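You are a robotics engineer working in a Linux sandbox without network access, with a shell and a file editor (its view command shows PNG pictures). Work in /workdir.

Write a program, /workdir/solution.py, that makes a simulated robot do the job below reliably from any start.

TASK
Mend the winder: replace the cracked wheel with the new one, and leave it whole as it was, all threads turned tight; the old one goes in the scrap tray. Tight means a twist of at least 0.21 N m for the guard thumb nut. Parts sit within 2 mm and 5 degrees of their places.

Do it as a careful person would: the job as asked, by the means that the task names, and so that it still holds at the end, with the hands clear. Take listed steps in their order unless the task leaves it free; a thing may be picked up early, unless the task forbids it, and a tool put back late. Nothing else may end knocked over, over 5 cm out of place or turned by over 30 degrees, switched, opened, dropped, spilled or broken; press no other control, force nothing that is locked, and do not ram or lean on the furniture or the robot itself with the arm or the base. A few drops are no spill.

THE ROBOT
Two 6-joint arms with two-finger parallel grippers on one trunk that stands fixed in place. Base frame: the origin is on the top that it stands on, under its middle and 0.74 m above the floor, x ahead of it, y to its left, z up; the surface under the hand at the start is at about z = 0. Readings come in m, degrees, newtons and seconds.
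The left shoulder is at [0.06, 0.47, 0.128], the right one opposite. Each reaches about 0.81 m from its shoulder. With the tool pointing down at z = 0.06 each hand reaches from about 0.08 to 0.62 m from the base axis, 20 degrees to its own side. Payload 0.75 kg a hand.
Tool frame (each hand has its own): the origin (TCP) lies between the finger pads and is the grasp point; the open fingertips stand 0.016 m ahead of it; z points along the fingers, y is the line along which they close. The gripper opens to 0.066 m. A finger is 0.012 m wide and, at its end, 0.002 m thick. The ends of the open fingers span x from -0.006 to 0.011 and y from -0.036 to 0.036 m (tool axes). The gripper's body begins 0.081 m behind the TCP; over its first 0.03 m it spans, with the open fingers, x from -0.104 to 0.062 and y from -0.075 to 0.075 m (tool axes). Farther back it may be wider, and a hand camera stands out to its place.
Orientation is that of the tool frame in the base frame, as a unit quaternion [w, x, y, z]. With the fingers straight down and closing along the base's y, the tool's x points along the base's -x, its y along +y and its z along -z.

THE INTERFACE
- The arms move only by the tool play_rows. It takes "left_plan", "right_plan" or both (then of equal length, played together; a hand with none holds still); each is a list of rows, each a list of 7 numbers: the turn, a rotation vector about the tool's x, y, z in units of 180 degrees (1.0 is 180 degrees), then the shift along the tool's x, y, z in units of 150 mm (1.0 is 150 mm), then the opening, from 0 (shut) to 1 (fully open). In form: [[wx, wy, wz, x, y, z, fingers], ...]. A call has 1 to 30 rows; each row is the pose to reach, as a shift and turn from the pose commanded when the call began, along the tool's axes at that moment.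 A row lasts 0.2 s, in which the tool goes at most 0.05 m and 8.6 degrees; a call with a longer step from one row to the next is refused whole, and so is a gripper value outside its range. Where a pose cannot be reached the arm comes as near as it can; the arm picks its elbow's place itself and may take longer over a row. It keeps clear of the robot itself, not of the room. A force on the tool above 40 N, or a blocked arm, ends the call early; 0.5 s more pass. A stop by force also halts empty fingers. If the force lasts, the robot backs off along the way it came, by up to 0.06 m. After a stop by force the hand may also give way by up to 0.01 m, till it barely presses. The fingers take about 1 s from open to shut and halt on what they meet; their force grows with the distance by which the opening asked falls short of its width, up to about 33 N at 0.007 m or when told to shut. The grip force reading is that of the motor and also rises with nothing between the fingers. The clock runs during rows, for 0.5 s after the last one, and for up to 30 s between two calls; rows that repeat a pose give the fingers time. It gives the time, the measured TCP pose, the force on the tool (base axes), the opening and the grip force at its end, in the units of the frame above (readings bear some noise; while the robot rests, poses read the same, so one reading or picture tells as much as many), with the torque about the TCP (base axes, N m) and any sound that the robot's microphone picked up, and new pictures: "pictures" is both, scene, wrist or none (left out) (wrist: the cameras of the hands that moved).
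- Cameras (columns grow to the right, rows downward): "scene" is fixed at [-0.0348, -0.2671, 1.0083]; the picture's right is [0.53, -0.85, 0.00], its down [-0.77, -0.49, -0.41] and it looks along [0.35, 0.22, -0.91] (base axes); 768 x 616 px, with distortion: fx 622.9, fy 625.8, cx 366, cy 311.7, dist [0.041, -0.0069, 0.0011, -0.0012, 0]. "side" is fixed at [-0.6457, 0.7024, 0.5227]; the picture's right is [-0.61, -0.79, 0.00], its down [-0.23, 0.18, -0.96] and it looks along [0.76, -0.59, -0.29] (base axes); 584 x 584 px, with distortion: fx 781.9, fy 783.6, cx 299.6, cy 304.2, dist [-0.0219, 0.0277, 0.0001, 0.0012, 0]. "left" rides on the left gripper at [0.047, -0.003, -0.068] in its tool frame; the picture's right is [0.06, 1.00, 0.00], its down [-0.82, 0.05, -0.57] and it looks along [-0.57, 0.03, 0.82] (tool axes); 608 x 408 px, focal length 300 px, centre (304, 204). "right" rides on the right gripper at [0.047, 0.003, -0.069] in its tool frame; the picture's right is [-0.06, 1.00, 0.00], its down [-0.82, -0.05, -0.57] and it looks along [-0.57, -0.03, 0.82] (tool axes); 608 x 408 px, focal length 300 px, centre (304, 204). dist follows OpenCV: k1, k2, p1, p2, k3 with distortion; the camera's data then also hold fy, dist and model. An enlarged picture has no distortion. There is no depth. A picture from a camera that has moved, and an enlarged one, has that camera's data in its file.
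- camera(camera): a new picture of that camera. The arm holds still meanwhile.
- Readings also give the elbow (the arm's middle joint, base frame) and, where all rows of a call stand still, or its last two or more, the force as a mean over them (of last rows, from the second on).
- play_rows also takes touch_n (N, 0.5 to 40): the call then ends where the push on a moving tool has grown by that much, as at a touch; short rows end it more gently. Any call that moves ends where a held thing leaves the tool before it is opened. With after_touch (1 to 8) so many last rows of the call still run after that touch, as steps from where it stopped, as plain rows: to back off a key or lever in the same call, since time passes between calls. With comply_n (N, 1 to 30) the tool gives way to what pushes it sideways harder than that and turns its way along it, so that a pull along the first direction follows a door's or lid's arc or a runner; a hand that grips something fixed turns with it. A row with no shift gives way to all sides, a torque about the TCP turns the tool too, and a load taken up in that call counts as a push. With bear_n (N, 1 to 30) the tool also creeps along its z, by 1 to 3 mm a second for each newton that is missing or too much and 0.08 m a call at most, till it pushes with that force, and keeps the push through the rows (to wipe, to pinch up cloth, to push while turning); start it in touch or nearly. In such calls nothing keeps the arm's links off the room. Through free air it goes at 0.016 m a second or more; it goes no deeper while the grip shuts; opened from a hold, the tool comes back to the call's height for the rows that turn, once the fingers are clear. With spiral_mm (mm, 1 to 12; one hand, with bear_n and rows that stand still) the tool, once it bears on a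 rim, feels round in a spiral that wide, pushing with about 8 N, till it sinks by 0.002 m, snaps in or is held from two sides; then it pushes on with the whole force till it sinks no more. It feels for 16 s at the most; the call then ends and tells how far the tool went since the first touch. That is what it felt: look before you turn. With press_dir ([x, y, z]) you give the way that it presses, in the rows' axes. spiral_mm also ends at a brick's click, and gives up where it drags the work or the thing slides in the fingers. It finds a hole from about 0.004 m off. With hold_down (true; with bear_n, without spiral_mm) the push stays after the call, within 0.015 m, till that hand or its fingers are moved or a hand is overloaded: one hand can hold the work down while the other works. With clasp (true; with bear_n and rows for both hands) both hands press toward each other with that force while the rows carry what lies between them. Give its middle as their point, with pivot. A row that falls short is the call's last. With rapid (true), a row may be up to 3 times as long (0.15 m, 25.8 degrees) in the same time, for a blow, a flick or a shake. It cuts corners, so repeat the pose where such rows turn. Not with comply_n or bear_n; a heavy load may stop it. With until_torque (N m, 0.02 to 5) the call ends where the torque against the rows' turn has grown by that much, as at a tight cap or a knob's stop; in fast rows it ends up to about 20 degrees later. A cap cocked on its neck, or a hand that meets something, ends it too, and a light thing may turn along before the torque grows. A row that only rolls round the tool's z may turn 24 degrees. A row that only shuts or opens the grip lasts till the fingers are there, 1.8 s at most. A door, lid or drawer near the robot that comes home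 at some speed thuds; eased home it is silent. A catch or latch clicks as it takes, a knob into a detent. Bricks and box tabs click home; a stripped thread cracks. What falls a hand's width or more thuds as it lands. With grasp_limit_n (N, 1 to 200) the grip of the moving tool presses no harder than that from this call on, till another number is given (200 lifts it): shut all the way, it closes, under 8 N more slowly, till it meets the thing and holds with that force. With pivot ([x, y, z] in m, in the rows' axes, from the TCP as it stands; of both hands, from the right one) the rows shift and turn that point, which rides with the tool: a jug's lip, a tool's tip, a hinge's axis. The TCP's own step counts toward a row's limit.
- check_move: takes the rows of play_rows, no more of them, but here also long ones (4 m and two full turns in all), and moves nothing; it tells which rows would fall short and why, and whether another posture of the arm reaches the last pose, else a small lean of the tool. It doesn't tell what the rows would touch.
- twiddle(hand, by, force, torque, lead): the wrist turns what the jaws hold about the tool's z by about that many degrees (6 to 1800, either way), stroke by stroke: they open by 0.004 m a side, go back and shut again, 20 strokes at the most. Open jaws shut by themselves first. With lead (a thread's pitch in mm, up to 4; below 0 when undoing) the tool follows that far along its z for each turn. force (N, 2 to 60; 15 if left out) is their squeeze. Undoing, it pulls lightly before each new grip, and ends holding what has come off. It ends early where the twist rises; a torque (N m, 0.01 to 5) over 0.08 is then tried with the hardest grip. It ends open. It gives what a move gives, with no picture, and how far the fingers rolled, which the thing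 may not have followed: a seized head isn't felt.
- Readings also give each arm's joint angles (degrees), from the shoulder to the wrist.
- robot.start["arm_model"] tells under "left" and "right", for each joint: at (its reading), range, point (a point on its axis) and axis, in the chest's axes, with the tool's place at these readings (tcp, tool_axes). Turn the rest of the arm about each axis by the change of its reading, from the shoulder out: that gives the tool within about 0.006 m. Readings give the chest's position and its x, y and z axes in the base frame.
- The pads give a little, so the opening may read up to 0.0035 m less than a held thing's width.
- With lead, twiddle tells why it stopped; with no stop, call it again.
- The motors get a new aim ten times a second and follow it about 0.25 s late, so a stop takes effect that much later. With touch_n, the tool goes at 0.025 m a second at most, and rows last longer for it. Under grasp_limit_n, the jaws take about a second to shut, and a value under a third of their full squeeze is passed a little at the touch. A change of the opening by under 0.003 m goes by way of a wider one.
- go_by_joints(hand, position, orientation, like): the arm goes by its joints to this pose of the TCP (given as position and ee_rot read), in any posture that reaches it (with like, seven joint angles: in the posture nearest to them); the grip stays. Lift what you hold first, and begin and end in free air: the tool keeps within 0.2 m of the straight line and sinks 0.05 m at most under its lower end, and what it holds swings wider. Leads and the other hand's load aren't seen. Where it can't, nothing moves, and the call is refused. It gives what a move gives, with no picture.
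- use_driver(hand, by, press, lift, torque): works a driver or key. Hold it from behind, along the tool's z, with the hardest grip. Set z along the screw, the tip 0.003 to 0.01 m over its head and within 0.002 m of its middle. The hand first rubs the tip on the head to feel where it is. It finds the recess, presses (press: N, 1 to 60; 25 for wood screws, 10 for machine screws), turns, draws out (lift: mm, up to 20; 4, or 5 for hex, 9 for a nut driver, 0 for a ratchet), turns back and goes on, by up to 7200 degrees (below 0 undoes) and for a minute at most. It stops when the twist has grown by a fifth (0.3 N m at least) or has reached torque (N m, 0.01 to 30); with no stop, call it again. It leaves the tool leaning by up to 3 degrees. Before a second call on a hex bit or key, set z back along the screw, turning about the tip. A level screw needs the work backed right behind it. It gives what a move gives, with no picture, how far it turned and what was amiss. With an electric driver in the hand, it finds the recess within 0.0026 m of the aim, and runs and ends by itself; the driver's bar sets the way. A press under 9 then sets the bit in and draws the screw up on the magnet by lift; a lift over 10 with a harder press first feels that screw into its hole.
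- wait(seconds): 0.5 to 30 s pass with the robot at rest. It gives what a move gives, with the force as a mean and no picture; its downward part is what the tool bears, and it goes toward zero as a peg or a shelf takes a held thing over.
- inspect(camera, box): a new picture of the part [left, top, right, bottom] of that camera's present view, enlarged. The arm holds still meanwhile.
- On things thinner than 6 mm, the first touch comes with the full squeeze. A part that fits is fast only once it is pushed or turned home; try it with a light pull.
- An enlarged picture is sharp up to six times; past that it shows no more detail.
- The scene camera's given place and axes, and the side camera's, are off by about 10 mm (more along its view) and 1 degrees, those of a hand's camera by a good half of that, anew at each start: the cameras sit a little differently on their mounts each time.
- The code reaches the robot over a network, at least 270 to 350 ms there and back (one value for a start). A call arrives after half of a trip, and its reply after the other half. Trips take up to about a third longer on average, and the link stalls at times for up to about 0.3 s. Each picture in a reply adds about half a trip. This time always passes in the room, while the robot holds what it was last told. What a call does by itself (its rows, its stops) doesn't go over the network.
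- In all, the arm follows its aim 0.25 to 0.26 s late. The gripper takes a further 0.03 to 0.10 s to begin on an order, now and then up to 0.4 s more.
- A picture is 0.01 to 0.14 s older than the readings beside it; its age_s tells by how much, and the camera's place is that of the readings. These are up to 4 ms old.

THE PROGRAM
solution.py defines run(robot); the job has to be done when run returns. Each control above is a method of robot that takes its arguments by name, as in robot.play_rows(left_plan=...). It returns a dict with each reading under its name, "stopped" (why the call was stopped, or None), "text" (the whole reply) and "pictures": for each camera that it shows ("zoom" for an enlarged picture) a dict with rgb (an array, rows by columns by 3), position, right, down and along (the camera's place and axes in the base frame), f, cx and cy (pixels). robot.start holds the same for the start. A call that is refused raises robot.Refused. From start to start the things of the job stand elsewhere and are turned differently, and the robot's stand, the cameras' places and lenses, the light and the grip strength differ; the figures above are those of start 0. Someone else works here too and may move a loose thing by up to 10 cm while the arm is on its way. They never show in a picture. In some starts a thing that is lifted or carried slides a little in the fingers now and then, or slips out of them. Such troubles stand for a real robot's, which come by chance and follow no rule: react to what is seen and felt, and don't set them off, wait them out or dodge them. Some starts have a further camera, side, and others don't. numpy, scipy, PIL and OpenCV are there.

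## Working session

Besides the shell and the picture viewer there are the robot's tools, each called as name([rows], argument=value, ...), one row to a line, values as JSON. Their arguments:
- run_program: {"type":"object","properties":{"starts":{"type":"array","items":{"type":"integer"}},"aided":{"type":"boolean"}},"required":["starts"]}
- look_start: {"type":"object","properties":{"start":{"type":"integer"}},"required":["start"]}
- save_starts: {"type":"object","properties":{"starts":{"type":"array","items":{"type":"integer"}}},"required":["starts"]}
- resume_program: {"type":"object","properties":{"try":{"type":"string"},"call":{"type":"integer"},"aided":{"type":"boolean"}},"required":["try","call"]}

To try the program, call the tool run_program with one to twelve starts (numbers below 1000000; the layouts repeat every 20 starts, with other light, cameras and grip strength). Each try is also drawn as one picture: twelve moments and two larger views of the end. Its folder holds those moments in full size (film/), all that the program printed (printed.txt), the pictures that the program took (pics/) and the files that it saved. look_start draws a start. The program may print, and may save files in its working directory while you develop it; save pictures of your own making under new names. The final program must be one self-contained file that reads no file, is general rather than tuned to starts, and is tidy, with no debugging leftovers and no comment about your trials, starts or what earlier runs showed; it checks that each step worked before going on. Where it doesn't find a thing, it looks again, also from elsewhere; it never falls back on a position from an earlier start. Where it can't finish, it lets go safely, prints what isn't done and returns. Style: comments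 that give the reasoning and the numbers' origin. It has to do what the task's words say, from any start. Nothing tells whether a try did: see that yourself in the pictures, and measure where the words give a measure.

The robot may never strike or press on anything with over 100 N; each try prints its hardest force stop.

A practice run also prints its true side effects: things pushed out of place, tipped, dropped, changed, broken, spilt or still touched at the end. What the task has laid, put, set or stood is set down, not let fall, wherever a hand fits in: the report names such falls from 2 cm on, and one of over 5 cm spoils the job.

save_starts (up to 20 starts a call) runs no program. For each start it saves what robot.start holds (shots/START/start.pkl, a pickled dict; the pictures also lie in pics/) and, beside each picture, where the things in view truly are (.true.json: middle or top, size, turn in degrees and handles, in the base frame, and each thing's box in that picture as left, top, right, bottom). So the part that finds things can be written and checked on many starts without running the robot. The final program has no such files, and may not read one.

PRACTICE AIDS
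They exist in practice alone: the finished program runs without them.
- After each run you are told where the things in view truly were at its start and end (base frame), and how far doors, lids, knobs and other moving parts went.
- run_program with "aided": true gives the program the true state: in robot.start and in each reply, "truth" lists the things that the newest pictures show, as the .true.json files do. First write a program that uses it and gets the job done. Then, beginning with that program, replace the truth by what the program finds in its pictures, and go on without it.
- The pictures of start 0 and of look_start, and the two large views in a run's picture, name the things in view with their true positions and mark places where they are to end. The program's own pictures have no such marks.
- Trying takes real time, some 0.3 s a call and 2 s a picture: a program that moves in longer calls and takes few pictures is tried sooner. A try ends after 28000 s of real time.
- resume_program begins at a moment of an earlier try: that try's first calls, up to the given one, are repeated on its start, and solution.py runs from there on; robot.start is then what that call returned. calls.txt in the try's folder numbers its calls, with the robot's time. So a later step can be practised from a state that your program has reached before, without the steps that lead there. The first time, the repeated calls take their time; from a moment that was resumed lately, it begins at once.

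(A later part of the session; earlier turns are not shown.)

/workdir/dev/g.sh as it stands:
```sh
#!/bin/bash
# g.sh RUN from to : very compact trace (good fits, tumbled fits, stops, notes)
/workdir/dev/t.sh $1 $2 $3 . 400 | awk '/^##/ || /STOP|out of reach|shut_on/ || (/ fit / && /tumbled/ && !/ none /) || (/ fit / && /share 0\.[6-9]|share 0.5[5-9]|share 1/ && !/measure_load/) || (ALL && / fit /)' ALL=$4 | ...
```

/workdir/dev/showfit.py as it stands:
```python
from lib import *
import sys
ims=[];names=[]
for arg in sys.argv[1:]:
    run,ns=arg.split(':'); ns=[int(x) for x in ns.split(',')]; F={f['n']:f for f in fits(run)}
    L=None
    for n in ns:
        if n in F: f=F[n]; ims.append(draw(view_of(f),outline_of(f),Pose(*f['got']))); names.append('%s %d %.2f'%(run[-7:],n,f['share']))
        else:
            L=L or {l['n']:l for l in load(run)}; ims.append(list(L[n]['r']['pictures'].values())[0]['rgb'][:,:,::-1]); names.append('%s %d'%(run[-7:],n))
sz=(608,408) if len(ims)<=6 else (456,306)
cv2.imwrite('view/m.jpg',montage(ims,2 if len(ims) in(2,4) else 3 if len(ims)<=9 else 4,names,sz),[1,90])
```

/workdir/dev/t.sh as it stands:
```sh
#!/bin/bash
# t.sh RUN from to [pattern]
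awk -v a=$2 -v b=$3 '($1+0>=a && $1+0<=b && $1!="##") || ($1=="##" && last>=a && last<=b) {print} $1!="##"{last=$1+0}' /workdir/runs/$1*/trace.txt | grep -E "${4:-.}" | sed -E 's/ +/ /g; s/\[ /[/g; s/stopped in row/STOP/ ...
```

run_program(starts=[140,141,142,143,144,145,146,147,148,149,150,151], aided=true)

```text
start 140: the program ran to its end; ended at 1660 s after 1160 calls; force stops 0; side effects: none; picture: runs/026_start140/film.png
truly, at the start (base frame, m): new wheel middle [0.298, 0.292, 0.007], turned 17.0 degrees; wheel guard middle [0.295, 0.08, 0.059], turned -90.0 degrees; guard thumb nut middle [0.295, 0.08, 0.079], turned -90.0 degrees; scrap tray top [0.275, -0.16, 0.004], turned -90.0 degrees; scrap tray middle [0.275, -0.16, 0.013], turned -90.0 degrees; leaflet middle [0.547, 0.097, 0.133], turned -87.0 degrees; calculator middle [0.565, 0.62, 0.01], turned -100.0 degrees
truly, at the end (base frame, m): new wheel middle [0.298, 0.292, 0.007], turned 17.0 degrees; wheel guard middle [0.295, 0.08, 0.059], turned -91.0 degrees; guard thumb nut middle [0.295, 0.08, 0.079], turned -85.0 degrees; scrap tray top [0.275, -0.16, 0.004], turned -90.0 degrees; flask cup middle [0.615, -0.46, 0.232], turned -90.0 degrees; vacuum flask middle [0.615, -0.46, 0.127], turned -90.0 degrees; scrap tray middle [0.275, -0.16, 0.013], turned -90.0 degrees
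fell [  6 -10  87] t90 t180 U t90 t90 t90 t90 t0 ok 98 +338
fell [  31 -106    8] t0 ok 436 +38
fell [ -2 -25  87] t93 t180 U t90 t0 ok 474 +202
the thumb nut slipped out of the fingers; trying again
the nut bears 0.23 N m
the nut bears 0.27 N m
fell [135 102  15] t90 t90 t90 t180 t90 t0 676 +481
real s 1117

start 141: the program ran to its end; ended at 214 s after 153 calls; force stops 0; side effects: none; picture: runs/026_start141/film.png
truly, at the start (base frame, m): new wheel middle [0.414, 0.244, 0.007], turned 178.0 degrees; wheel guard middle [0.295, -0.02, 0.059], turned -90.0 degrees; guard thumb nut middle [0.295, -0.02, 0.079], turned -90.0 degrees; scrap tray top [0.275, -0.26, 0.004], turned -90.0 degrees; leaflet middle [0.473, -0.075, 0.133], turned -84.0 degrees; scrap tray middle [0.275, -0.26, 0.013], turned -90.0 degrees
truly, at the end (base frame, m): new wheel middle [0.414, 0.244, 0.007], turned 178.0 degrees; wheel guard middle [0.295, -0.02, 0.059], turned -90.0 degrees; guard thumb nut middle [0.355, 0.004, 0.015], turned -113.0 degrees; cracked wheel middle [0.295, -0.02, 0.058], turned -90.0 degrees; scrap tray top [0.275, -0.26, 0.004], turned -90.0 degrees; flask cup middle [0.615, -0.56, 0.232], turned -90.0 degrees; scrap tray middle [0.275, -0.26, 0.013], turned -90.0 degrees; vacuum flask middle [0.615, -0.56, 0.127], turned -90.0 degrees; calculator middle [0.565, 0.52, 0.01], turned -100.0 degrees
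there is no room for the right hand; trying again
there is no room for the right hand; trying again
there is no room for the right hand; trying again
there is no room for the right hand; trying again
145 right hand out of reach, approached as far as the arm can: row 2 (row 2: joint 5 at its end (1 is at the shoulder); shor
there is no room for the right hand; trying again
150 right hand out of reach, approached as far as the arm can: row 1 (row 1: joint 5 at its end (1 is at the shoulder); shor
fell [60 24 15] t90 FAILED 114
stopped, as the right arm fell short. Not done: drops
real s 163

start 142: the program ran to its end; ended at 905 s after 653 calls; force stops 0; side effects: none; picture: runs/026_start142/film.png
truly, at the start (base frame, m): new wheel middle [0.214, 0.273, 0.007], turned 100.0 degrees; wheel guard middle [0.195, 0.08, 0.059], turned -90.0 degrees; guard thumb nut middle [0.195, 0.08, 0.079], turned -90.0 degrees; scrap tray top [0.175, -0.16, 0.004], turned -90.0 degrees; leaflet middle [0.463, 0.128, 0.133], turned -86.0 degrees; scrap tray middle [0.175, -0.16, 0.013], turned -90.0 degrees; calculator middle [0.465, 0.62, 0.01], turned -100.0 degrees
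truly, at the end (base frame, m): new wheel middle [0.214, 0.273, 0.007], turned 100.0 degrees; wheel guard middle [0.195, 0.08, 0.059], turned -93.0 degrees; guard thumb nut middle [0.195, 0.08, 0.079], turned 77.0 degrees; scrap tray top [0.175, -0.16, 0.004], turned -90.0 degrees; flask cup middle [0.515, -0.46, 0.232], turned -90.0 degrees; vacuum flask middle [0.515, -0.46, 0.127], turned -90.0 degrees; calculator middle [0.465, 0.62, 0.01], turned -100.0 degrees; scrap tray middle [0.175, -0.16, 0.013], turned -90.0 degrees; leaflet middle [0.463, 0.128, 0.133], turned -86.0 degrees
fell [61 33 15] t90 t90 t0 ok 87 +125
fell [142  12   8] t180 U t90 t0 ok 212 +137
fell [122  28   8] t180 U t90 t90 t0 ok 349 +188
the nut bears 0.38 N m
fell [ 33 -28  54] t0 537 +112
real s 597

start 143: the program ran to its end; ended at 576 s after 394 calls; force stops 0; side effects: none; picture: runs/026_start143/film.png
truly, at the start (base frame, m): new wheel middle [0.318, 0.226, 0.007], turned 122.0 degrees; wheel guard middle [0.245, 0.08, 0.059], turned -90.0 degrees; guard thumb nut middle [0.245, 0.08, 0.079], turned -90.0 degrees; scrap tray top [0.225, -0.16, 0.004], turned -90.0 degrees; leaflet middle [0.499, 0.126, 0.133], turned -81.0 degrees; scrap tray middle [0.225, -0.16, 0.013], turned -90.0 degrees; calculator middle [0.515, 0.62, 0.01], turned -100.0 degrees
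truly, at the end (base frame, m): new wheel middle [0.318, 0.226, 0.007], turned 122.0 degrees; wheel guard middle [0.245, 0.08, 0.059], turned -90.0 degrees; guard thumb nut middle [0.245, 0.08, 0.079], turned -41.0 degrees; scrap tray top [0.225, -0.16, 0.004], turned -90.0 degrees; flask cup middle [0.565, -0.46, 0.232], turned -90.0 degrees; vacuum flask middle [0.565, -0.46, 0.127], turned -90.0 degrees; scrap tray middle [0.225, -0.16, 0.013], turned -90.0 degrees; calculator middle [0.515, 0.62, 0.01], turned -100.0 degrees; leaflet middle [0.499, 0.126, 0.133], turned -81.0 degrees
fell [15 12 87] t90 t0 ok 84 +99
fell [23  8 80] t0 ok 183 +39
fell [19  6 80] t0 ok 222 +41
the nut bears 0.48 N m
fell [-25   9  80] t0 263 +128
real s 408

start 144: the program ran to its end; ended at 1409 s after 1062 calls; force stops 0; side effects: none; picture: runs/026_start144/film.png
truly, at the start (base frame, m): new wheel middle [0.169, 0.259, 0.007], turned -157.0 degrees; wheel guard middle [0.145, -0.02, 0.059], turned -90.0 degrees; guard thumb nut middle [0.145, -0.02, 0.079], turned -90.0 degrees; scrap tray top [0.125, -0.26, 0.004], turned -90.0 degrees; leaflet middle [0.369, 0.083, 0.133], turned -78.0 degrees; scrap tray middle [0.125, -0.26, 0.013], turned -90.0 degrees; flask cup middle [0.465, -0.56, 0.232], turned -90.0 degrees
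truly, at the end (base frame, m): new wheel middle [0.169, 0.259, 0.007], turned -157.0 degrees; wheel guard middle [0.145, -0.02, 0.059], turned -90.0 degrees; guard thumb nut middle [0.071, -0.017, 0.008], turned -70.0 degrees; scrap tray top [0.125, -0.26, 0.004], turned -90.0 degrees; flask cup middle [0.465, -0.56, 0.232], turned -90.0 degrees; vacuum flask middle [0.465, -0.56, 0.127], turned -90.0 degrees; calculator middle [0.415, 0.52, 0.01], turned -100.0 degrees; scrap tray middle [0.125, -0.26, 0.013], turned -90.0 degrees; leaflet middle [0.369, 0.083, 0.133], turned -78.0 degrees
fell [98 83  8] t0 ok 107 +41
the thumb nut slipped out of the fingers; trying again
fell [-40  61  54] t180 U t90 t0 ok 148 +211
the thumb nut slipped out of the fingers; trying again
fell [-21  -1  87] t90 t180 U t90 t0 ok 359 +284
the right hand is caught on something; trying again
the right hand is caught on something; trying again
the right hand is caught on something; trying again
the right hand is caught on something; trying again
the right hand is caught on something; trying again
768 right hand out of reach, approached as far as the arm can: row 1 (row 1: the arm can't take that pose from this posture;
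the right hand is caught on something; trying again
the right hand is caught on something; trying again
815 right hand out of reach, approached as far as the arm can: row 1 (row 1: the arm can't take that pose from this posture;
the right hand is caught on something; trying again
the right hand is caught on something; trying again
the right hand is caught on something; trying again
the right hand is caught on something; trying again
the right hand is caught on something; trying again
the right hand is caught on something; trying again
953 right hand out of reach, approached as far as the arm can: row 1 (row 1: the arm can't take that pose from this posture;
the right hand is caught on something; trying again
the right hand is caught on something; trying again
the right hand is caught on something; trying again
the right hand is caught on something; trying again
1055 right hand out of reach, approached as far as the arm can: row 1 (row 1: the arm can't take that pose from this posture;
fell [-74   3   8] t0 FAILED 643
stopped, as the right arm fell short. Not done: drops
real s 890

start 145: the program ran to its end; ended at 1444 s after 1048 calls; force stops 0; side effects: none; picture: runs/026_start145/film.png
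truly, at the start (base frame, m): new wheel middle [0.158, 0.1, 0.007], turned 173.0 degrees; wheel guard middle [0.295, 0.03, 0.059], turned -90.0 degrees; guard thumb nut middle [0.295, 0.03, 0.079], turned -90.0 degrees; scrap tray top [0.275, -0.21, 0.004], turned -90.0 degrees; scrap tray middle [0.275, -0.21, 0.013], turned -90.0 degrees; leaflet middle [0.513, -0.011, 0.133], turned -76.0 degrees
truly, at the end (base frame, m): new wheel middle [0.158, 0.1, 0.007], turned 173.0 degrees; wheel guard middle [0.295, 0.03, 0.059], turned -90.0 degrees; guard thumb nut middle [0.295, 0.03, 0.079], turned -52.0 degrees; scrap tray top [0.27, -0.233, 0.004], turned -94.0 degrees; flask cup middle [0.615, -0.51, 0.232], turned -90.0 degrees; scrap tray middle [0.27, -0.233, 0.013], turned -94.0 degrees; vacuum flask middle [0.615, -0.51, 0.127], turned -90.0 degrees
fell [-11  66  61] t90 t90 t180 U t90 t0 ok 91 +282
fell [-89 -56  15] t90 t180 U t90 t0 ok 373 +191
fell [-39  51  54] t180 U t90 t90 t0 ok 564 +193
the nut bears 0.38 N m
fell [  10 -159    8] t180 t90 t0 757 +287
real s 940

start 146: the program ran to its end; ended at 1263 s after 848 calls; force stops 0; side effects: none; picture: runs/026_start146/film.png
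truly, at the start (base frame, m): new wheel middle [0.317, -0.029, 0.007], turned -109.0 degrees; wheel guard middle [0.195, 0.03, 0.059], turned -90.0 degrees; guard thumb nut middle [0.195, 0.03, 0.079], turned -90.0 degrees; scrap tray top [0.175, -0.21, 0.004], turned -90.0 degrees; leaflet middle [0.475, 0.009, 0.133], turned -89.0 degrees; scrap tray middle [0.175, -0.21, 0.013], turned -90.0 degrees; flask cup middle [0.515, -0.51, 0.232], turned -90.0 degrees; vacuum flask middle [0.515, -0.51, 0.127], turned -90.0 degrees
truly, at the end (base frame, m): new wheel middle [0.317, -0.029, 0.007], turned -109.0 degrees; wheel guard middle [0.195, 0.029, 0.059], turned -90.0 degrees; guard thumb nut middle [0.195, 0.03, 0.079], turned -129.0 degrees; scrap tray top [0.175, -0.21, 0.004], turned -90.0 degrees; flask cup middle [0.515, -0.51, 0.232], turned -90.0 degrees; vacuum flask middle [0.515, -0.51, 0.127], turned -90.0 degrees; scrap tray middle [0.175, -0.21, 0.013], turned -90.0 degrees
fell [ 0  0 87] t0 ok 100 +48
fell [ 82 -59  15] t90 t180 U t90 t0 ok 148 +237
fell [66 30  8] t180 U t90 t0 ok 385 +153
the nut bears 0.35 N m
fell [-19  33  61] t90 t180 t90 t0 538 +306
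real s 799

start 147: the program ran to its end; ended at 1071 s after 795 calls; force stops 0; side effects: none; picture: runs/026_start147/film.png
truly, at the start (base frame, m): new wheel middle [0.226, 0.306, 0.007], turned -112.0 degrees; wheel guard middle [0.145, 0.08, 0.059], turned -90.0 degrees; guard thumb nut middle [0.145, 0.08, 0.079], turned -90.0 degrees; scrap tray top [0.125, -0.16, 0.004], turned -90.0 degrees; flask cup middle [0.465, -0.46, 0.232], turned -90.0 degrees; vacuum flask middle [0.465, -0.46, 0.127], turned -90.0 degrees; calculator middle [0.415, 0.62, 0.01], turned -100.0 degrees; leaflet middle [0.372, 0.101, 0.133], turned -90.0 degrees
truly, at the end (base frame, m): new wheel middle [0.226, 0.306, 0.007], turned -112.0 degrees; wheel guard middle [0.145, 0.08, 0.059], turned -88.0 degrees; guard thumb nut middle [0.145, 0.08, 0.079], turned 155.0 degrees; scrap tray top [0.125, -0.16, 0.004], turned -90.0 degrees; flask cup middle [0.465, -0.46, 0.232], turned -90.0 degrees; vacuum flask middle [0.465, -0.46, 0.127], turned -90.0 degrees; calculator middle [0.415, 0.62, 0.01], turned -100.0 degrees; leaflet middle [0.372, 0.101, 0.133], turned -90.0 degrees; scrap tray middle [0.125, -0.16, 0.013], turned -90.0 degrees
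fell [ 82 -25   8] t0 ok 99 +37
the left hand is caught on something; trying again
the left hand is caught on something; trying again
the left hand is caught on something; trying again
the left hand is caught on something; trying again
the left hand is caught on something; trying again
fell [64 61 15] t90 t90 t0 ok 136 +252
fell [ 28 -28  61] t90 t90 t180 U t90 t0 ok 388 +277
the nut bears 0.42 N m
fell [-24   5  80] t0 665 +126
real s 700

start 148: the program ran to its end; ended at 639 s after 448 calls; force stops 0; side effects: none; picture: runs/026_start148/film.png
truly, at the start (base frame, m): new wheel middle [0.171, 0.244, 0.007], turned 51.0 degrees; wheel guard middle [0.145, 0.03, 0.059], turned -90.0 degrees; guard thumb nut middle [0.145, 0.03, 0.079], turned -90.0 degrees; scrap tray top [0.125, -0.21, 0.004], turned -90.0 degrees; leaflet middle [0.374, -0.009, 0.133], turned -83.0 degrees; scrap tray middle [0.125, -0.21, 0.013], turned -90.0 degrees; flask cup middle [0.465, -0.51, 0.232], turned -90.0 degrees; vacuum flask middle [0.465, -0.51, 0.127], turned -90.0 degrees
truly, at the end (base frame, m): new wheel middle [0.171, 0.244, 0.007], turned 51.0 degrees; wheel guard middle [0.145, 0.03, 0.059], turned -90.0 degrees; guard thumb nut middle [0.145, 0.03, 0.079], turned -71.0 degrees; scrap tray top [0.125, -0.21, 0.004], turned -90.0 degrees; flask cup middle [0.465, -0.51, 0.232], turned -90.0 degrees; vacuum flask middle [0.465, -0.51, 0.127], turned -90.0 degrees; calculator middle [0.415, 0.57, 0.01], turned -100.0 degrees; scrap tray middle [0.125, -0.21, 0.013], turned -90.0 degrees
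fell [-166   86    8] t0 ok 96 +37
fell [-5 44 61] t90 t0 ok 133 +102
fell [ -6 -24  80] t0 ok 235 +38
the nut bears 0.35 N m
fell [107 -31   8] t0 273 +171
real s 457

start 149: the program ran to its end; ended at 656 s after 495 calls; force stops 0; side effects: none; picture: runs/026_start149/film.png
truly, at the start (base frame, m): new wheel middle [0.32, 0.324, 0.007], turned -133.0 degrees; wheel guard middle [0.245, 0.08, 0.059], turned -90.0 degrees; guard thumb nut middle [0.245, 0.08, 0.079], turned -90.0 degrees; scrap tray top [0.225, -0.16, 0.004], turned -90.0 degrees; flask cup middle [0.565, -0.46, 0.232], turned -90.0 degrees; leaflet middle [0.473, 0.049, 0.133], turned -101.0 degrees; vacuum flask middle [0.565, -0.46, 0.127], turned -90.0 degrees
truly, at the end (base frame, m): new wheel middle [0.32, 0.324, 0.007], turned -133.0 degrees; wheel guard middle [0.244, 0.08, 0.059], turned -90.0 degrees; guard thumb nut middle [0.259, 0.118, 0.061], turned -22.0 degrees; scrap tray top [0.225, -0.16, 0.004], turned -90.0 degrees; flask cup middle [0.565, -0.46, 0.232], turned -90.0 degrees; vacuum flask middle [0.565, -0.46, 0.127], turned -90.0 degrees; scrap tray middle [0.225, -0.16, 0.013], turned -90.0 degrees; calculator middle [0.515, 0.62, 0.01], turned -100.0 degrees
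fell [75 25 15] t90 t90 t90 t180 U t90 t0 ok 91 +317
fell [-24  13  80] t0 ok 408 +36
there is no room for the left hand; trying again
there is no room for the left hand; trying again
there is no room for the left hand; trying again
there is no room for the left hand; trying again
487 left hand out of reach, approached as far as the arm can: row 2 (row 2: joint 5 at its end (1 is at the shoulder); short
there is no room for the left hand; trying again
492 left hand out of reach, approached as far as the arm can: row 1 (row 1: joint 5 at its end (1 is at the shoulder); short
fell [14 38 61] t90 FAILED 444
stopped, as the left arm fell short. Not done: drops
real s 510

start 150: the program ran to its end; ended at 1862 s after 1335 calls; force stops 1, the hardest at 47 N; side effects: none; picture: runs/026_start150/film.png
truly, at the start (base frame, m): new wheel middle [0.151, -0.029, 0.007], turned 154.0 degrees; wheel guard middle [0.245, 0.03, 0.059], turned -90.0 degrees; guard thumb nut middle [0.245, 0.03, 0.079], turned -90.0 degrees; scrap tray top [0.225, -0.21, 0.004], turned -90.0 degrees; scrap tray middle [0.225, -0.21, 0.013], turned -90.0 degrees; leaflet middle [0.504, -0.057, 0.133], turned -91.0 degrees; flask cup middle [0.565, -0.51, 0.232], turned -90.0 degrees
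truly, at the end (base frame, m): new wheel middle [0.152, -0.034, 0.007], turned 155.0 degrees; wheel guard middle [0.245, 0.031, 0.059], turned -100.0 degrees; guard thumb nut middle [0.245, 0.03, 0.079], turned -4.0 degrees; scrap tray top [0.224, -0.211, 0.004], turned -90.0 degrees; flask cup middle [0.565, -0.51, 0.232], turned -90.0 degrees; vacuum flask middle [0.565, -0.51, 0.127], turned -90.0 degrees; scrap tray middle [0.224, -0.211, 0.013], turned -90.0 degrees
fell [155   5  15] t146 t180 U t90 t0 ok 101 +381
fell [31 18 61] t90 t0 ok 482 +128
fell [  10 -160   15] t90 t180 U t90 t0 ok 610 +241
1074 left hand out of reach, approached as far as the arm can: row 2 (row 2: the arm can't take that pose from this posture; 
the nut bears 0.34 N m
fell [-26  42  61] t90 t180 t90 t90 t90 t0 851 +480
real s 1272

start 151: the program ran to its end; ended at 1443 s after 998 calls; force stops 0; side effects: none; picture: runs/026_start151/film.png
truly, at the start (base frame, m): new wheel middle [0.234, 0.3, 0.007], turned -132.0 degrees; wheel guard middle [0.245, -0.02, 0.059], turned -90.0 degrees; guard thumb nut middle [0.245, -0.02, 0.079], turned -90.0 degrees; scrap tray top [0.225, -0.26, 0.004], turned -90.0 degrees; leaflet middle [0.512, 0.097, 0.133], turned -95.0 degrees; scrap tray middle [0.225, -0.26, 0.013], turned -90.0 degrees
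truly, at the end (base frame, m): new wheel middle [0.234, 0.3, 0.007], turned -132.0 degrees; wheel guard middle [0.245, -0.02, 0.059], turned -89.0 degrees; guard thumb nut middle [0.245, -0.02, 0.079], turned -7.0 degrees; scrap tray top [0.225, -0.26, 0.004], turned -90.0 degrees; flask cup middle [0.565, -0.56, 0.232], turned -90.0 degrees; scrap tray middle [0.225, -0.26, 0.013], turned -90.0 degrees; vacuum flask middle [0.565, -0.56, 0.127], turned -90.0 degrees; calculator middle [0.515, 0.52, 0.01], turned -100.0 degrees
fell [-97 -26   8] t180 U t90 t90 t0 ok 100 +181
406 right hand out of reach, approached as far as the arm can: row 1 (row 1: the arm would meet the robot's body; short by 0
411 right hand out of reach, approached as far as the arm can: row 1 (row 1: the arm would meet the robot's body; short by 0
fell [108  69   8] t180 U t90 t90 t0 ok 281 +205
fell [27 52 54] t180 U t90 t90 t0 ok 486 +187
828 right hand out of reach, approached as far as the arm can: row 2 (row 2: the arm would meet the robot's body; short by 0
829 right hand out of reach, approached as far as the arm can: row 1 (row 1: the arm would meet the robot's body; short by 0
830 right hand out of reach, approached as far as the arm can: row 2 (row 2: the arm would meet the robot's body; short by 0
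831 right hand out of reach, approached as far as the arm can: row 1 (row 1: the arm would meet the robot's body; short by 0
the nut bears 0.44 N m
fell [128 -14   8] t180 t90 t90 t0 673 +321
real s 895
```

```bash
cd /workdir && dev/t.sh 026_start140 1050 1160 "tighten|turn_nut|##" 130 | tail -48
```

```text
1075 l 1514 screw_on>turn_nut>twist 14 p -0.1 0.1 91.5 lag 1 4 4 F 2.5 -4.9 -0.2 M 0.04 o 28.2 
1082 l 1529 screw_on>turn_nut>twist 14 p -0.7 0.4 99.5 lag 0 0 9 F 1.6 1.1 0.0 M 0.01 o 28.6 
1092 l 1545 screw_on>turn_nut>twist 14 p -1.4 0.7 95.9 lag 0 4 -3 F -1.0 0.6 4.0 M 0.03 o 28.7 
1098 l 1557 screw_on>turn_nut>twist 14 p 0.1 -0.1 93.9 lag 1 5 -2 F 1.8 -2.9 8.3 M 0.07 o 28.4 
1106 l 1572 screw_on>turn_nut>twist 14 p -1.1 0.7 94.0 lag 1 0 6 F -0.8 0.8 0.5 M 0.03 o 28.4 
1111 l 1583 screw_on>turn_nut>twist 14 p 0.3 -0.3 94.3 lag 1 2 4 F 2.2 -3.4 -0.4 M 0.01 o 28.8 
1117 l 1595 screw_on>turn_nut>twist 14 p -0.9 0.4 93.5 lag 1 3 4 F 2.3 -2.8 -0.2 M 0.07 o 28.7 
1122 l 1604 screw_on>turn_nut>twist 14 p -0.7 -1.1 93.9 lag 1 3 3 F 1.2 -1.3 0.6 M -0.37 o 28.1 STOP 3 the torque grew by the amou
1123 l 1605 screw_on>tighten>open 1 p -1.2 0.1 94.1 lag 0 0 0 F -1.2 2.0 -0.8 M 0.01 o 43.0 
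1124 l 1607 screw_on>tighten>twist 3 p -0.6 -0.0 93.9 lag 0 -1 0 F 0.4 -1.2 0.2 M 0.04 o 43.0 
1125 l 1608 screw_on>tighten>twist 4 p -0.8 0.2 93.9 lag 0 -1 0 F -0.3 -1.5 1.1 M 0.0 o 43.0 
1126 l 1610 screw_on>tighten>twist 4 p -0.8 0.7 94.2 lag 0 -1 0 F -0.2 -0.6 1.2 M 0.01 o 43.0 
1127 l 1612 screw_on>tighten>twist 4 p -0.6 -0.1 94.2 lag 0 -2 0 F -1.2 1.7 0.7 M -0.01 o 43.0 
1128 l 1613 tighten>grip_nut>open 1 p -0.6 -0.1 94.2 lag 0 -1 0 F -0.6 -0.1 1.5 M -0.02 o 43.0 
1129 l 1614 tighten>grip_nut>twist 1 p -0.4 -0.3 94.1 lag 0 -1 0 F 0.2 -1.0 1.3 M 0.04 o 43.0 
1135 l 1622 screw_on>tighten>twist 4 p 0.9 0.1 92.0 lag 1 -2 -1 F -0.2 -1.4 5.2 M 0.45 o 28.5 
1136 l 1623 screw_on>tighten>open 1 p 1.5 -1.1 92.0 lag 0 -2 -1 F 0.6 -1.0 0.7 M -0.01 o 45.7 
## the nut bears 0.23 N m
1143 l 1632 screw_on>turn_nut>twist 14 p -0.2 -6.5 87.9 lag -1 -1 3 F 7.3 -12.2 -4.0 M -0.57 o 27.9 STOP 2 the torque grew by the 
1144 l 1633 screw_on>tighten>open 1 p 0.1 -0.1 88.1 lag 0 0 0 F -0.3 -1.0 -0.7 M 0.0 o 42.7 
1145 l 1635 screw_on>tighten>twist 4 p 0.2 0.7 88.1 lag 0 -6 0 F 1.2 -1.4 -0.1 M -0.01 o 42.7 
1146 l 1636 screw_on>tighten>twist 4 p -0.5 0.3 88.0 lag 0 -7 0 F 1.8 -4.1 1.3 M -0.02 o 42.7 
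1147 l 1638 screw_on>tighten>twist 4 p -0.1 0.7 88.0 lag 0 -7 0 F -1.1 0.7 -0.8 M 0.0 o 42.7 
1148 l 1640 screw_on>tighten>twist 4 p 0.2 0.7 87.8 lag 0 -7 0 F 0.6 -0.9 0.8 M 0.02 o 42.7 
1149 l 1641 tighten>grip_nut>open 1 p 0.2 0.7 87.8 lag 0 -7 0 F -0.4 -0.2 0.5 M -0.01 o 42.7 
1150 l 1642 tighten>grip_nut>twist 1 p 0.2 0.8 87.8 lag 0 -7 0 F -0.4 -0.3 -0.1 M -0.02 o 42.7 
1155 l 1648 screw_on>tighten>twist 4 p 0.9 0.1 91.4 lag 0 -10 5 F -1.4 1.7 0.4 M 0.53 o 28.4 
1156 l 1650 screw_on>tighten>open 1 p 1.5 0.1 91.7 lag 0 -10 5 F -0.6 1.2 0.0 M 0.03 o 46.1 
## the nut bears 0.27 N m
## done: drops
```

```bash
cd /workdir && dev/g.sh 026_start151 100 281 | grep -v " W " | head -50
```

```text
## fell [-97 -26 8] 180
 112 fit find_part nut 0.69 at [-97 -27 15] ERR [-0 -1 -0] tt 180
 118 fit see nut 0.88 at [-97 -26 14] ERR [-0 -0 -1] tt 180
 129 fit see nut 0.97 at [-97. -26. 14] ERR [-0. 0. -0] tt 180
 133 fit see nut 0.94 at [-96 -26 15] ERR [0 -0 -0] tt 180
 134 r 216 grasp>shut_on>open 1 p -96 -25 19 lag -3 -2 -6 F -0 -1 4 M -0.04 o 29 
 146 r 230 put_down>sink>shift 7 p -98 -9 19 lag -2 -2 -5 F 0 -0 0 M -0.01 o 29 STOP 5 touch
 149 fit see nut 0.93 at [-99 -9 14. ] ERR [0 0 -1] tt 180
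 156 fit see nut 1.00 at [-101 -7 14] ERR [-1 2 -0] tt 180
 167 fit see nut 0.99 at [-101 -7 14] ERR [-1 2 -1] tt 180
 171 fit see nut 0.98 at [-101 -7 14] ERR [-1 2 -1. ] tt 180
 172 r 263 grasp>shut_on>open 1 p -105 -2 17 lag -2 -2 -5 F 0 2 4 M -0.04 o 29 
 182 r 280 put_down>sink>shift 8 p -103 -16 23 lag -1 -2 -5 F 0 3 0 M -0.01 o 28 STOP 6 touch
## laid [-92 -8 15] 90
 190 fit see tumbled nut 0.68 at [-91. -8. 13.] t90 y62 ERR [1. -0. -2.] true 90 61.0
 201 fit see tumbled nut 0.66 at [-93. -8. 17.] t90 y60 ERR [-1. 0. 2.] true 90 61.0
 205 fit see tumbled nut 0.66 at [-92. -6. 17.] t84 y64 ERR [-0. 2. 2.] true 90 61.0
 208 r 315 grasp>shut_on>open 1 p -92 -6 20 lag -1 1 0 F -1 -5 0 M -0.03 o 14 
 218 r 329 put_down>sink>shift 7 p -102 -6 20 lag -3 -2 -2 F -0 3 1 M 0.05 o 14 STOP 5 touch
## laid [-95 -15 15] 90
 226 fit see tumbled nut 0.56 at [-96. -15. 17.] t90 y40 ERR [-1. 0. 2.] true 90 41.0
 237 fit see tumbled nut 0.59 at [-96. -16. 17.] t90 y40 ERR [-1. -0. 2.] true 90 41.0
 242 fit see tumbled nut 0.51 at [-96. -15. 18.] t90 y44 ERR [-1. 0. 2.] true 90 41.0
 245 r 364 grasp>shut_on>open 1 p -96 -14 22 lag -2 1 -3 F -1 -4 0 M 0.01 o 28 
 255 r 378 put_down>sink>shift 8 p -102 -8 20 lag -4 0 -5 F 1 3 0 M 0.13 o 28 STOP 6 touch
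## laid [-97 -15 8] 0
 263 fit see nut 0.93 at [-96 -15. 14] ERR [0 0. -1] tt 0
 274 fit see nut 0.98 at [-96 -15 14] ERR [0 -0 -0] tt 0
 278 fit see nut 0.96 at [-96 -14 14] ERR [0 0 -0] tt 0
 279 r 409 grasp>shut_on>open 1 p -97 -15 18 lag -3 -2 -5 F -0 -1 2 M -0.01 o 27 
```

```bash
cd /workdir && dev/g.sh 026_start141 114 160 | head -8; dev/t.sh 026_start141 114 135 "check" | head -3; echo; dev/g.sh 026_start149 444 500 | head -8; echo; dev/t.sh 026_start144 655 720 "fit|nudge|##|check" 150 | head -40; echo;  dev/t.sh 026_start147 150 190 "fit|nudge|##|check" 150 | head -24
```

```text
## fell [60 24 15] 90
 133 fit find_part tumbled nut 0.58 at [64. 25. 23.] t84 y160 ERR [4. 1. 8.] true 90 157.0
## there is no room for the right hand; trying again
## there is no room for the right hand; trying again
## there is no room for the right hand; trying again
## there is no room for the right hand; trying again
 145 r 205 back_off>rise>go 3 p -7 -417 404 lag 2 2 0 F -3 0 -4 M -0.04 o 66 right hand out of reach, approached as far as the arm can: row 2 (row 2: 
## there is no room for the right hand; trying again

## fell [14 38 61] 90
 475 fit find_part tumbled nut 0.47 at [136. -1. 16.] t59 y84 ERR [122. -39. -45.] true 90 68.0
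## there is no room for the left hand; trying again
## there is no room for the left hand; trying again
## there is no room for the left hand; trying again
## there is no room for the left hand; trying again
 487 l 646 back_off>rise>go 3 p 3 220 415 lag 0 -2 3 F -3 2 -7 M 0.07 o 65 row 2 (row 2: joint 5 at its end (1 is at the shoulder); short by 0.01 m an
## there is no room for the left hand; trying again

 655 fit find_part>confirm>make_out thumb nut share 0.74 moved [-0.1 3.6 1.2] [-0.1 -1.1 -0. ] at [-72.1 3.7 16.2] tilt 1.1 ERR [1.9 0.7 0.7] truetilt
 661 fit see>confirm>make_out thumb nut share 0.96 moved [0.2 3.2 0.9] [1. -0.1 0. ] at [-71.9 6.9 17.1] tilt 1.0 ERR [2.1 3.9 1.6] truetilt 0
 664 r 930 grasp>lower>nudge 2 p -67.7 8.3 68.1 lag -2 -2 0 F 0.1 0.9 2.8 M 0.05 o 46.1 
 665 r 932 grasp>lower>nudge 2 p -69.0 6.4 59.7 lag -2 -4 -3 F -1.0 -3.5 0.0 M -0.03 o 46.1 
 666 r 933 grasp>lower>nudge 2 p -68.4 7.1 56.2 lag -2 -3 0 F 1.2 1.3 2.1 M 0.05 o 46.1 
 667 r 934 grasp>lower>nudge 2 p -68.1 6.4 49.4 lag -1 -4 -3 F 0.5 2.1 2.0 M 0.08 o 46.1 
 668 r 935 grasp>lower>nudge 2 p -68.0 6.2 43.7 lag -2 -4 -2 F 0.3 1.6 2.0 M 0.06 o 46.1 
 669 r 936 grasp>lower>nudge 1 p -68.0 6.6 38.3 lag -2 -4 -2 F 0.7 2.5 1.8 M 0.07 o 46.1 
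 670 fit see>confirm>make_out thumb nut share 0.93 moved [1.7 -1.1 1.8] [-0.5 -1.5 0. ] at [-70.1 5.9 19. ] tilt 1.6 ERR [3.9 2.9 3.5] truetilt 0
 671 r 939 grasp>lower>nudge 2 p -69.6 6.8 35.3 lag -2 -4 -1 F -0.6 0.6 5.5 M 0.07 o 46.0 
 672 r 940 grasp>lower>nudge 2 p -71.3 8.1 33.0 lag 1 -5 -4 F -1.8 -1.0 9.5 M 0.09 o 46.0 
 673 r 941 grasp>lower>nudge 2 p -72.1 8.3 31.6 lag 6 -8 -7 F -5.1 -2.3 14.9 M 0.22 o 46.0 
 674 r 942 grasp>lower>nudge 2 p -72.2 8.7 31.4 lag 11 -10 -12 F -7.2 -4.5 19.7 M 0.22 o 45.5 
## the right hand is caught on something; trying again
 681 fit see>confirm>make_out thumb nut share 0.82 moved [-1.7 1.5 0.5] [0.1 -0.5 -0. ] at [-71.8 7.3 19.5] tilt 0.5 ERR [2.2 4.3 4. ] truetilt 0
 684 r 953 grasp>centre>nudge 1 p -66.0 7.1 73.8 lag -1 -2 0 F -0.3 -2.4 -0.3 M -0.01 o 45.3 
 685 r 954 grasp>centre>nudge 1 p -66.6 7.1 73.8 lag -3 -2 0 F -0.2 -1.8 0.6 M -0.04 o 45.3 
 686 r 956 grasp>lower>nudge 2 p -69.5 8.5 69.7 lag -5 -3 0 F 0.5 0.9 1.4 M 0.05 o 45.3 
 687 r 957 grasp>lower>nudge 2 p -69.4 7.4 63.3 lag -4 -4 -2 F 0.6 -0.7 1.2 M -0.04 o 45.3 
 688 r 958 grasp>lower>nudge 2 p -68.7 6.9 56.9 lag -2 -4 -1 F 0.6 1.2 1.5 M 0.0 o 45.3 
 689 r 960 grasp>lower>nudge 2 p -69.3 7.5 51.9 lag -2 -4 -1 F -0.3 2.3 2.3 M 0.07 o 45.3 
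 690 r 961 grasp>lower>nudge 2 p -67.7 6.8 46.9 lag -1 -5 -2 F 1.0 0.2 3.0 M 0.04 o 45.3 
 691 r 962 grasp>lower>nudge 1 p -67.5 7.3 42.0 lag -1 -4 -3 F -0.1 1.7 1.9 M 0.06 o 45.3 
 692 fit see>confirm>make_out thumb nut share 0.88 moved [0.8 -1.4 -1.1] [-0.5 -1.3 0. ] at [-71. 6. 18.4] tilt 1.4 ERR [3. 3. 2.9] truetilt 0
 693 r 964 grasp>lower>nudge 2 p -68.1 6.4 36.6 lag -2 -5 -2 F 0.1 0.9 3.0 M 0.06 o 45.3 
 694 r 965 grasp>lower>nudge 2 p -70.2 6.7 33.2 lag -2 -6 -3 F -1.1 0.8 5.8 M 0.13 o 45.3 
 695 r 966 grasp>lower>nudge 2 p -73.2 7.6 29.0 lag 1 -6 -6 F -3.3 -1.4 9.6 M 0.17 o 45.3 
 696 r 968 grasp>lower>nudge 2 p -74.0 8.5 27.6 lag 7 -8 -8 F -4.7 -1.3 13.8 M 0.23 o 45.3 
 697 r 969 grasp>lower>nudge 2 p -74.3 9.0 26.9 lag 14 -11 -12 F -6.3 -1.2 17.7 M 0.28 o 45.2 
## the right hand is caught on something; trying again
 704 fit see>confirm>make_out thumb nut share 0.83 moved [-0.8 1.2 -1.4] [0.8 0.2 0. ] at [-71.8 7.1 17. ] tilt 0.8 ERR [2.2 4.1 1.5] truetilt 0
 707 r 980 grasp>centre>nudge 1 p -66.7 8.4 70.8 lag 0 -4 1 F 0.9 3.6 0.7 M 0.0 o 46.1 
 708 r 981 grasp>centre>nudge 1 p -67.3 6.0 68.2 lag -1 -6 2 F 1.8 6.0 -0.5 M 0.06 o 46.1 
 709 r 983 grasp>lower>nudge 2 p -67.4 6.6 65.2 lag -2 -5 5 F 1.5 3.4 1.3 M 0.07 o 46.1 
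 710 r 984 grasp>lower>nudge 2 p -67.9 7.6 63.3 lag -3 -4 2 F 0.5 0.5 2.0 M 0.04 o 46.1 
 711 r 985 grasp>lower>nudge 2 p -69.2 6.6 56.7 lag -3 -5 -2 F -0.6 -1.7 1.3 M -0.02 o 46.1 
 712 r 986 grasp>lower>nudge 2 p -69.0 6.8 51.1 lag -2 -5 -1 F 0.6 0.6 2.7 M 0.04 o 46.1 
 713 r 988 grasp>lower>nudge 2 p -68.3 8.1 46.4 lag -2 -4 -2 F 0.1 -0.7 2.1 M 0.03 o 46.1 
 714 r 989 grasp>lower>nudge 2 p -68.0 6.5 39.4 lag -2 -6 -3 F 0.8 1.1 2.3 M 0.06 o 46.1 
 715 fit see>confirm>make_out thumb nut share 0.94 moved [0.8 -1.5 1.3] [-0.5 -1.5 0. ] at [-71.1 5.6 18.3] tilt 1.6 ERR [2.9 2.6 2.8] truetilt 0

 150 fit find_part>confirm>make_out thumb nut share 0.17 moved [0.8 0.1 0.4] [0. -0.1 0. ] at [279.2 495.9 15.4] tilt 0.1 ERR [215.2 434.9 -7.1] truet
 150 fit find_part>confirm>make_out thumb nut share 0.19 moved [0.9 0.9 0.3] [0.2 0.1 -0. ] at [279.3 496.7 15.3] tilt 0.2 ERR [215.3 435.7 -7.2] true
 151 fit find_part>confirm>make_out thumb nut share 0.17 moved [2.7 -5.3 -0.3] [-0. 0.1 0. ] at [-10.8 524.7 14.7] tilt 0.1 ERR [-74.8 463.7 -7.8] tru
 151 fit find_part>confirm>make_out thumb nut share 0.16 moved [2.8 -5.6 -0.1] [0. 0.1 0. ] at [-10.8 524.4 14.9] tilt 0.1 ERR [-74.8 463.4 -7.6] true
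 152 fit find_part>confirm>make_out thumb nut share 0.19 moved [1. -0.8 -0.2] [-0.6 0.6 0. ] at [33.4 527.2 14.8] tilt 0.8 ERR [-30.6 466.2 -7.7] true
 152 fit find_part>confirm>make_out thumb nut share 0.17 moved [1.2 -0.6 -0.8] [-0.5 0.5 -0. ] at [33.6 527.3 14.2] tilt 0.7 ERR [-30.4 466.3 -8.3] tr
 153 fit find_part>confirm>make_out thumb nut share 0.16 moved [-3.3 0.8 -0.9] [-0. 0.1 0. ] at [-18.9 532.8 14.1] tilt 0.1 ERR [-82.9 471.8 -8.4] tru
 153 fit find_part>confirm>make_out thumb nut share 0.19 moved [5. -7.2 -0.7] [-0.1 0. 0. ] at [-10.6 524.8 14.3] tilt 0.1 ERR [-74.6 463.8 -8.2] true
 154 fit find_part>confirm>make_out thumb nut share 0.20 moved [3.7 1. 1.1] [0.2 0.3 -0. ] at [67.8 61. 16.1] tilt 0.4 ERR [3.8 -0. -6.4] truetilt 90
 154 fit find_part>confirm>make_out thumb nut share 0.15 moved [5.4 -2.2 2.5] [-0. -0. -0.] at [69.4 57.7 17.5] tilt 0.1 ERR [5.4 -3.3 -5. ] truetilt 
 155 fit find_part>confirm>make_out thumb nut share 0.46 moved [2.4 1.6 1.3] [-0.3 0.3 0. ] at [210.8 583.4 16.3] tilt 0.4 ERR [146.8 522.4 -6.2] true
 155 fit find_part>confirm>make_out thumb nut share 0.44 moved [2.7 1.6 1.1] [-0.3 0.3 0. ] at [211.1 583.4 16.1] tilt 0.4 ERR [147.1 522.4 -6.4] true
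 157 fit find_part>confirm>make_out tumbled thumb nut 0.44 at [64. 60. 17.] t90 y74 ERR [0. -1. 2.] true 90 74.0
 162 fit see>confirm>make_out tumbled thumb nut 0.63 at [64. 63. 17.] t90 y74 ERR [-0. 2. 2.] true 90 74.0
 165 l 256 grasp>centre>nudge 1 p 62.9 63.2 76.1 lag 0 -5 -2 F -2.4 4.6 0.1 M -0.04 o 45.9 
 166 l 257 grasp>lower>nudge 2 p 65.4 58.6 74.0 lag 0 -5 -1 F -0.8 0.5 2.0 M -0.03 o 45.9 
 167 l 258 grasp>lower>nudge 2 p 63.9 61.8 69.0 lag -1 -1 -5 F -0.3 -0.6 1.4 M 0.01 o 45.9 
 168 l 259 grasp>lower>nudge 2 p 64.6 62.8 62.4 lag -2 0 -6 F -0.3 1.7 1.1 M 0.04 o 45.9 
 169 l 261 grasp>lower>nudge 2 p 64.3 63.4 57.6 lag -3 0 -6 F 0.5 -0.9 2.6 M 0.02 o 45.9 
 170 l 262 grasp>lower>nudge 2 p 64.4 62.8 52.3 lag -4 0 -7 F 0.8 -0.3 3.4 M 0.02 o 45.9 
 171 l 263 grasp>lower>nudge 2 p 63.6 61.8 45.9 lag -4 0 -7 F -0.1 -0.8 2.1 M 0.02 o 45.9 
 172 l 264 grasp>lower>nudge 1 p 63.1 63.4 41.8 lag -4 1 -7 F 0.5 1.1 1.0 M 0.03 o 45.9 
 173 fit see>confirm>make_out tumbled thumb nut 0.66 at [63. 63. 17.] t90 y74 ERR [-1. 2. 2.] true 90 74.0
 174 l 267 grasp>lower>nudge 2 p 63.2 63.4 37.1 lag -4 0 -6 F 1.4 -0.7 2.9 M 0.03 o 45.9 
```

```bash
cd /workdir && dev/t.sh 026_start149 444 476 "scan|tumbled" 150 | head -20; dev/t.sh 026_start149 452 464 "fit" 130 | awk 'NR%2==1' | head -8; python3 dev/showfit.py 026_start149:$(dev/t.sh 026_start149 444 476 "tumbled" 150 | awk '{print $1}' | head -6 | paste -sd,)
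```

```text
 454 scan find>find_part>candidates []
 454 scan find>find_part>candidates [0.97, 0.94, 0.94, 0.89, 0.88, 0.88]
 454 scan find>find_part>candidates [0.88, 0.75, 0.72, 0.7, 0.69, 0.69]
 463 scan find>find_part>candidates []
 463 scan find>find_part>candidates [1.0, 0.98, 0.96, 0.95, 0.95, 0.93]
 464 fit find_part>confirm>make_out tumbled thumb nut none at [103. 592. 15.] t0 y0 ERR [89. 554. -46.] true 90 68.0
 465 fit find_part>confirm>make_out tumbled thumb nut none at [48. 495. 15.] t0 y0 ERR [34. 457. -46.] true 90 68.0
 466 fit find_part>confirm>make_out tumbled thumb nut none at [123. 610. 15.] t0 y0 ERR [109. 572. -46.] true 90 68.0
 467 fit find_part>confirm>make_out tumbled thumb nut none at [-122. 647. 15.] t0 y0 ERR [-136. 609. -46.] true 90 68.0
 469 scan find>find_part>candidates []
 469 scan find>find_part>candidates [0.87, 0.85, 0.8, 0.78, 0.75, 0.75]
 474 scan find>find_part>candidates []
 474 scan find>find_part>candidates [1.0, 1.0, 1.0, 1.0, 1.0, 1.0]
 475 fit find_part>confirm>make_out tumbled thumb nut 0.47 at [136. -1. 16.] t59 y84 ERR [122. -39. -45.] true 90 68.0
 455 fit find_part>confirm>make_out thumb nut share 0.15 moved [0. 0.9 0.3] [-0. 0. -0.] at [-422.5 546. 15.3] tilt 0.0 ERR [-436.
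 456 fit find_part>confirm>make_out thumb nut share 0.02 moved [0.2 0.6 0.2] [-0. 0. 0.] at [-368.5 628.6 15.2] tilt 0.0 ERR [-382
 457 fit find_part>confirm>make_out thumb nut share 0.21 moved [-0.4 5.3 2.4] [-0.1 0.2 0. ] at [128.5 610.7 17.4] tilt 0.2 ERR [1
 458 fit find_part>confirm>make_out thumb nut share 0.06 moved [-0.6 0.6 0.4] [0. 0. -0.] at [-102.8 651. 15.4] tilt 0.0 ERR [-116
 459 fit find_part>confirm>make_out thumb nut share 0.17 moved [-2.8 -5.5 -1.4] [0.2 -0.1 0. ] at [-413.1 549.3 13.6] tilt 0.2 ERR
 460 fit find_part>confirm>make_out thumb nut share 0.14 moved [3.1 2.9 0.5] [-0. 0.1 -0. ] at [-285.8 529.2 15.5] tilt 0.1 ERR [-
 461 fit find_part>confirm>make_out thumb nut share 0.17 moved [-0.3 -1.9 -0.8] [-0.1 0.1 0. ] at [1.8 476.1 14.2] tilt 0.2 ERR [-
 462 fit find_part>confirm>make_out thumb nut share 0.14 moved [2. -0.9 -0.5] [-0.2 -0.1 -0. ] at [38.1 472.5 14.5] tilt 0.2 ERR [
```

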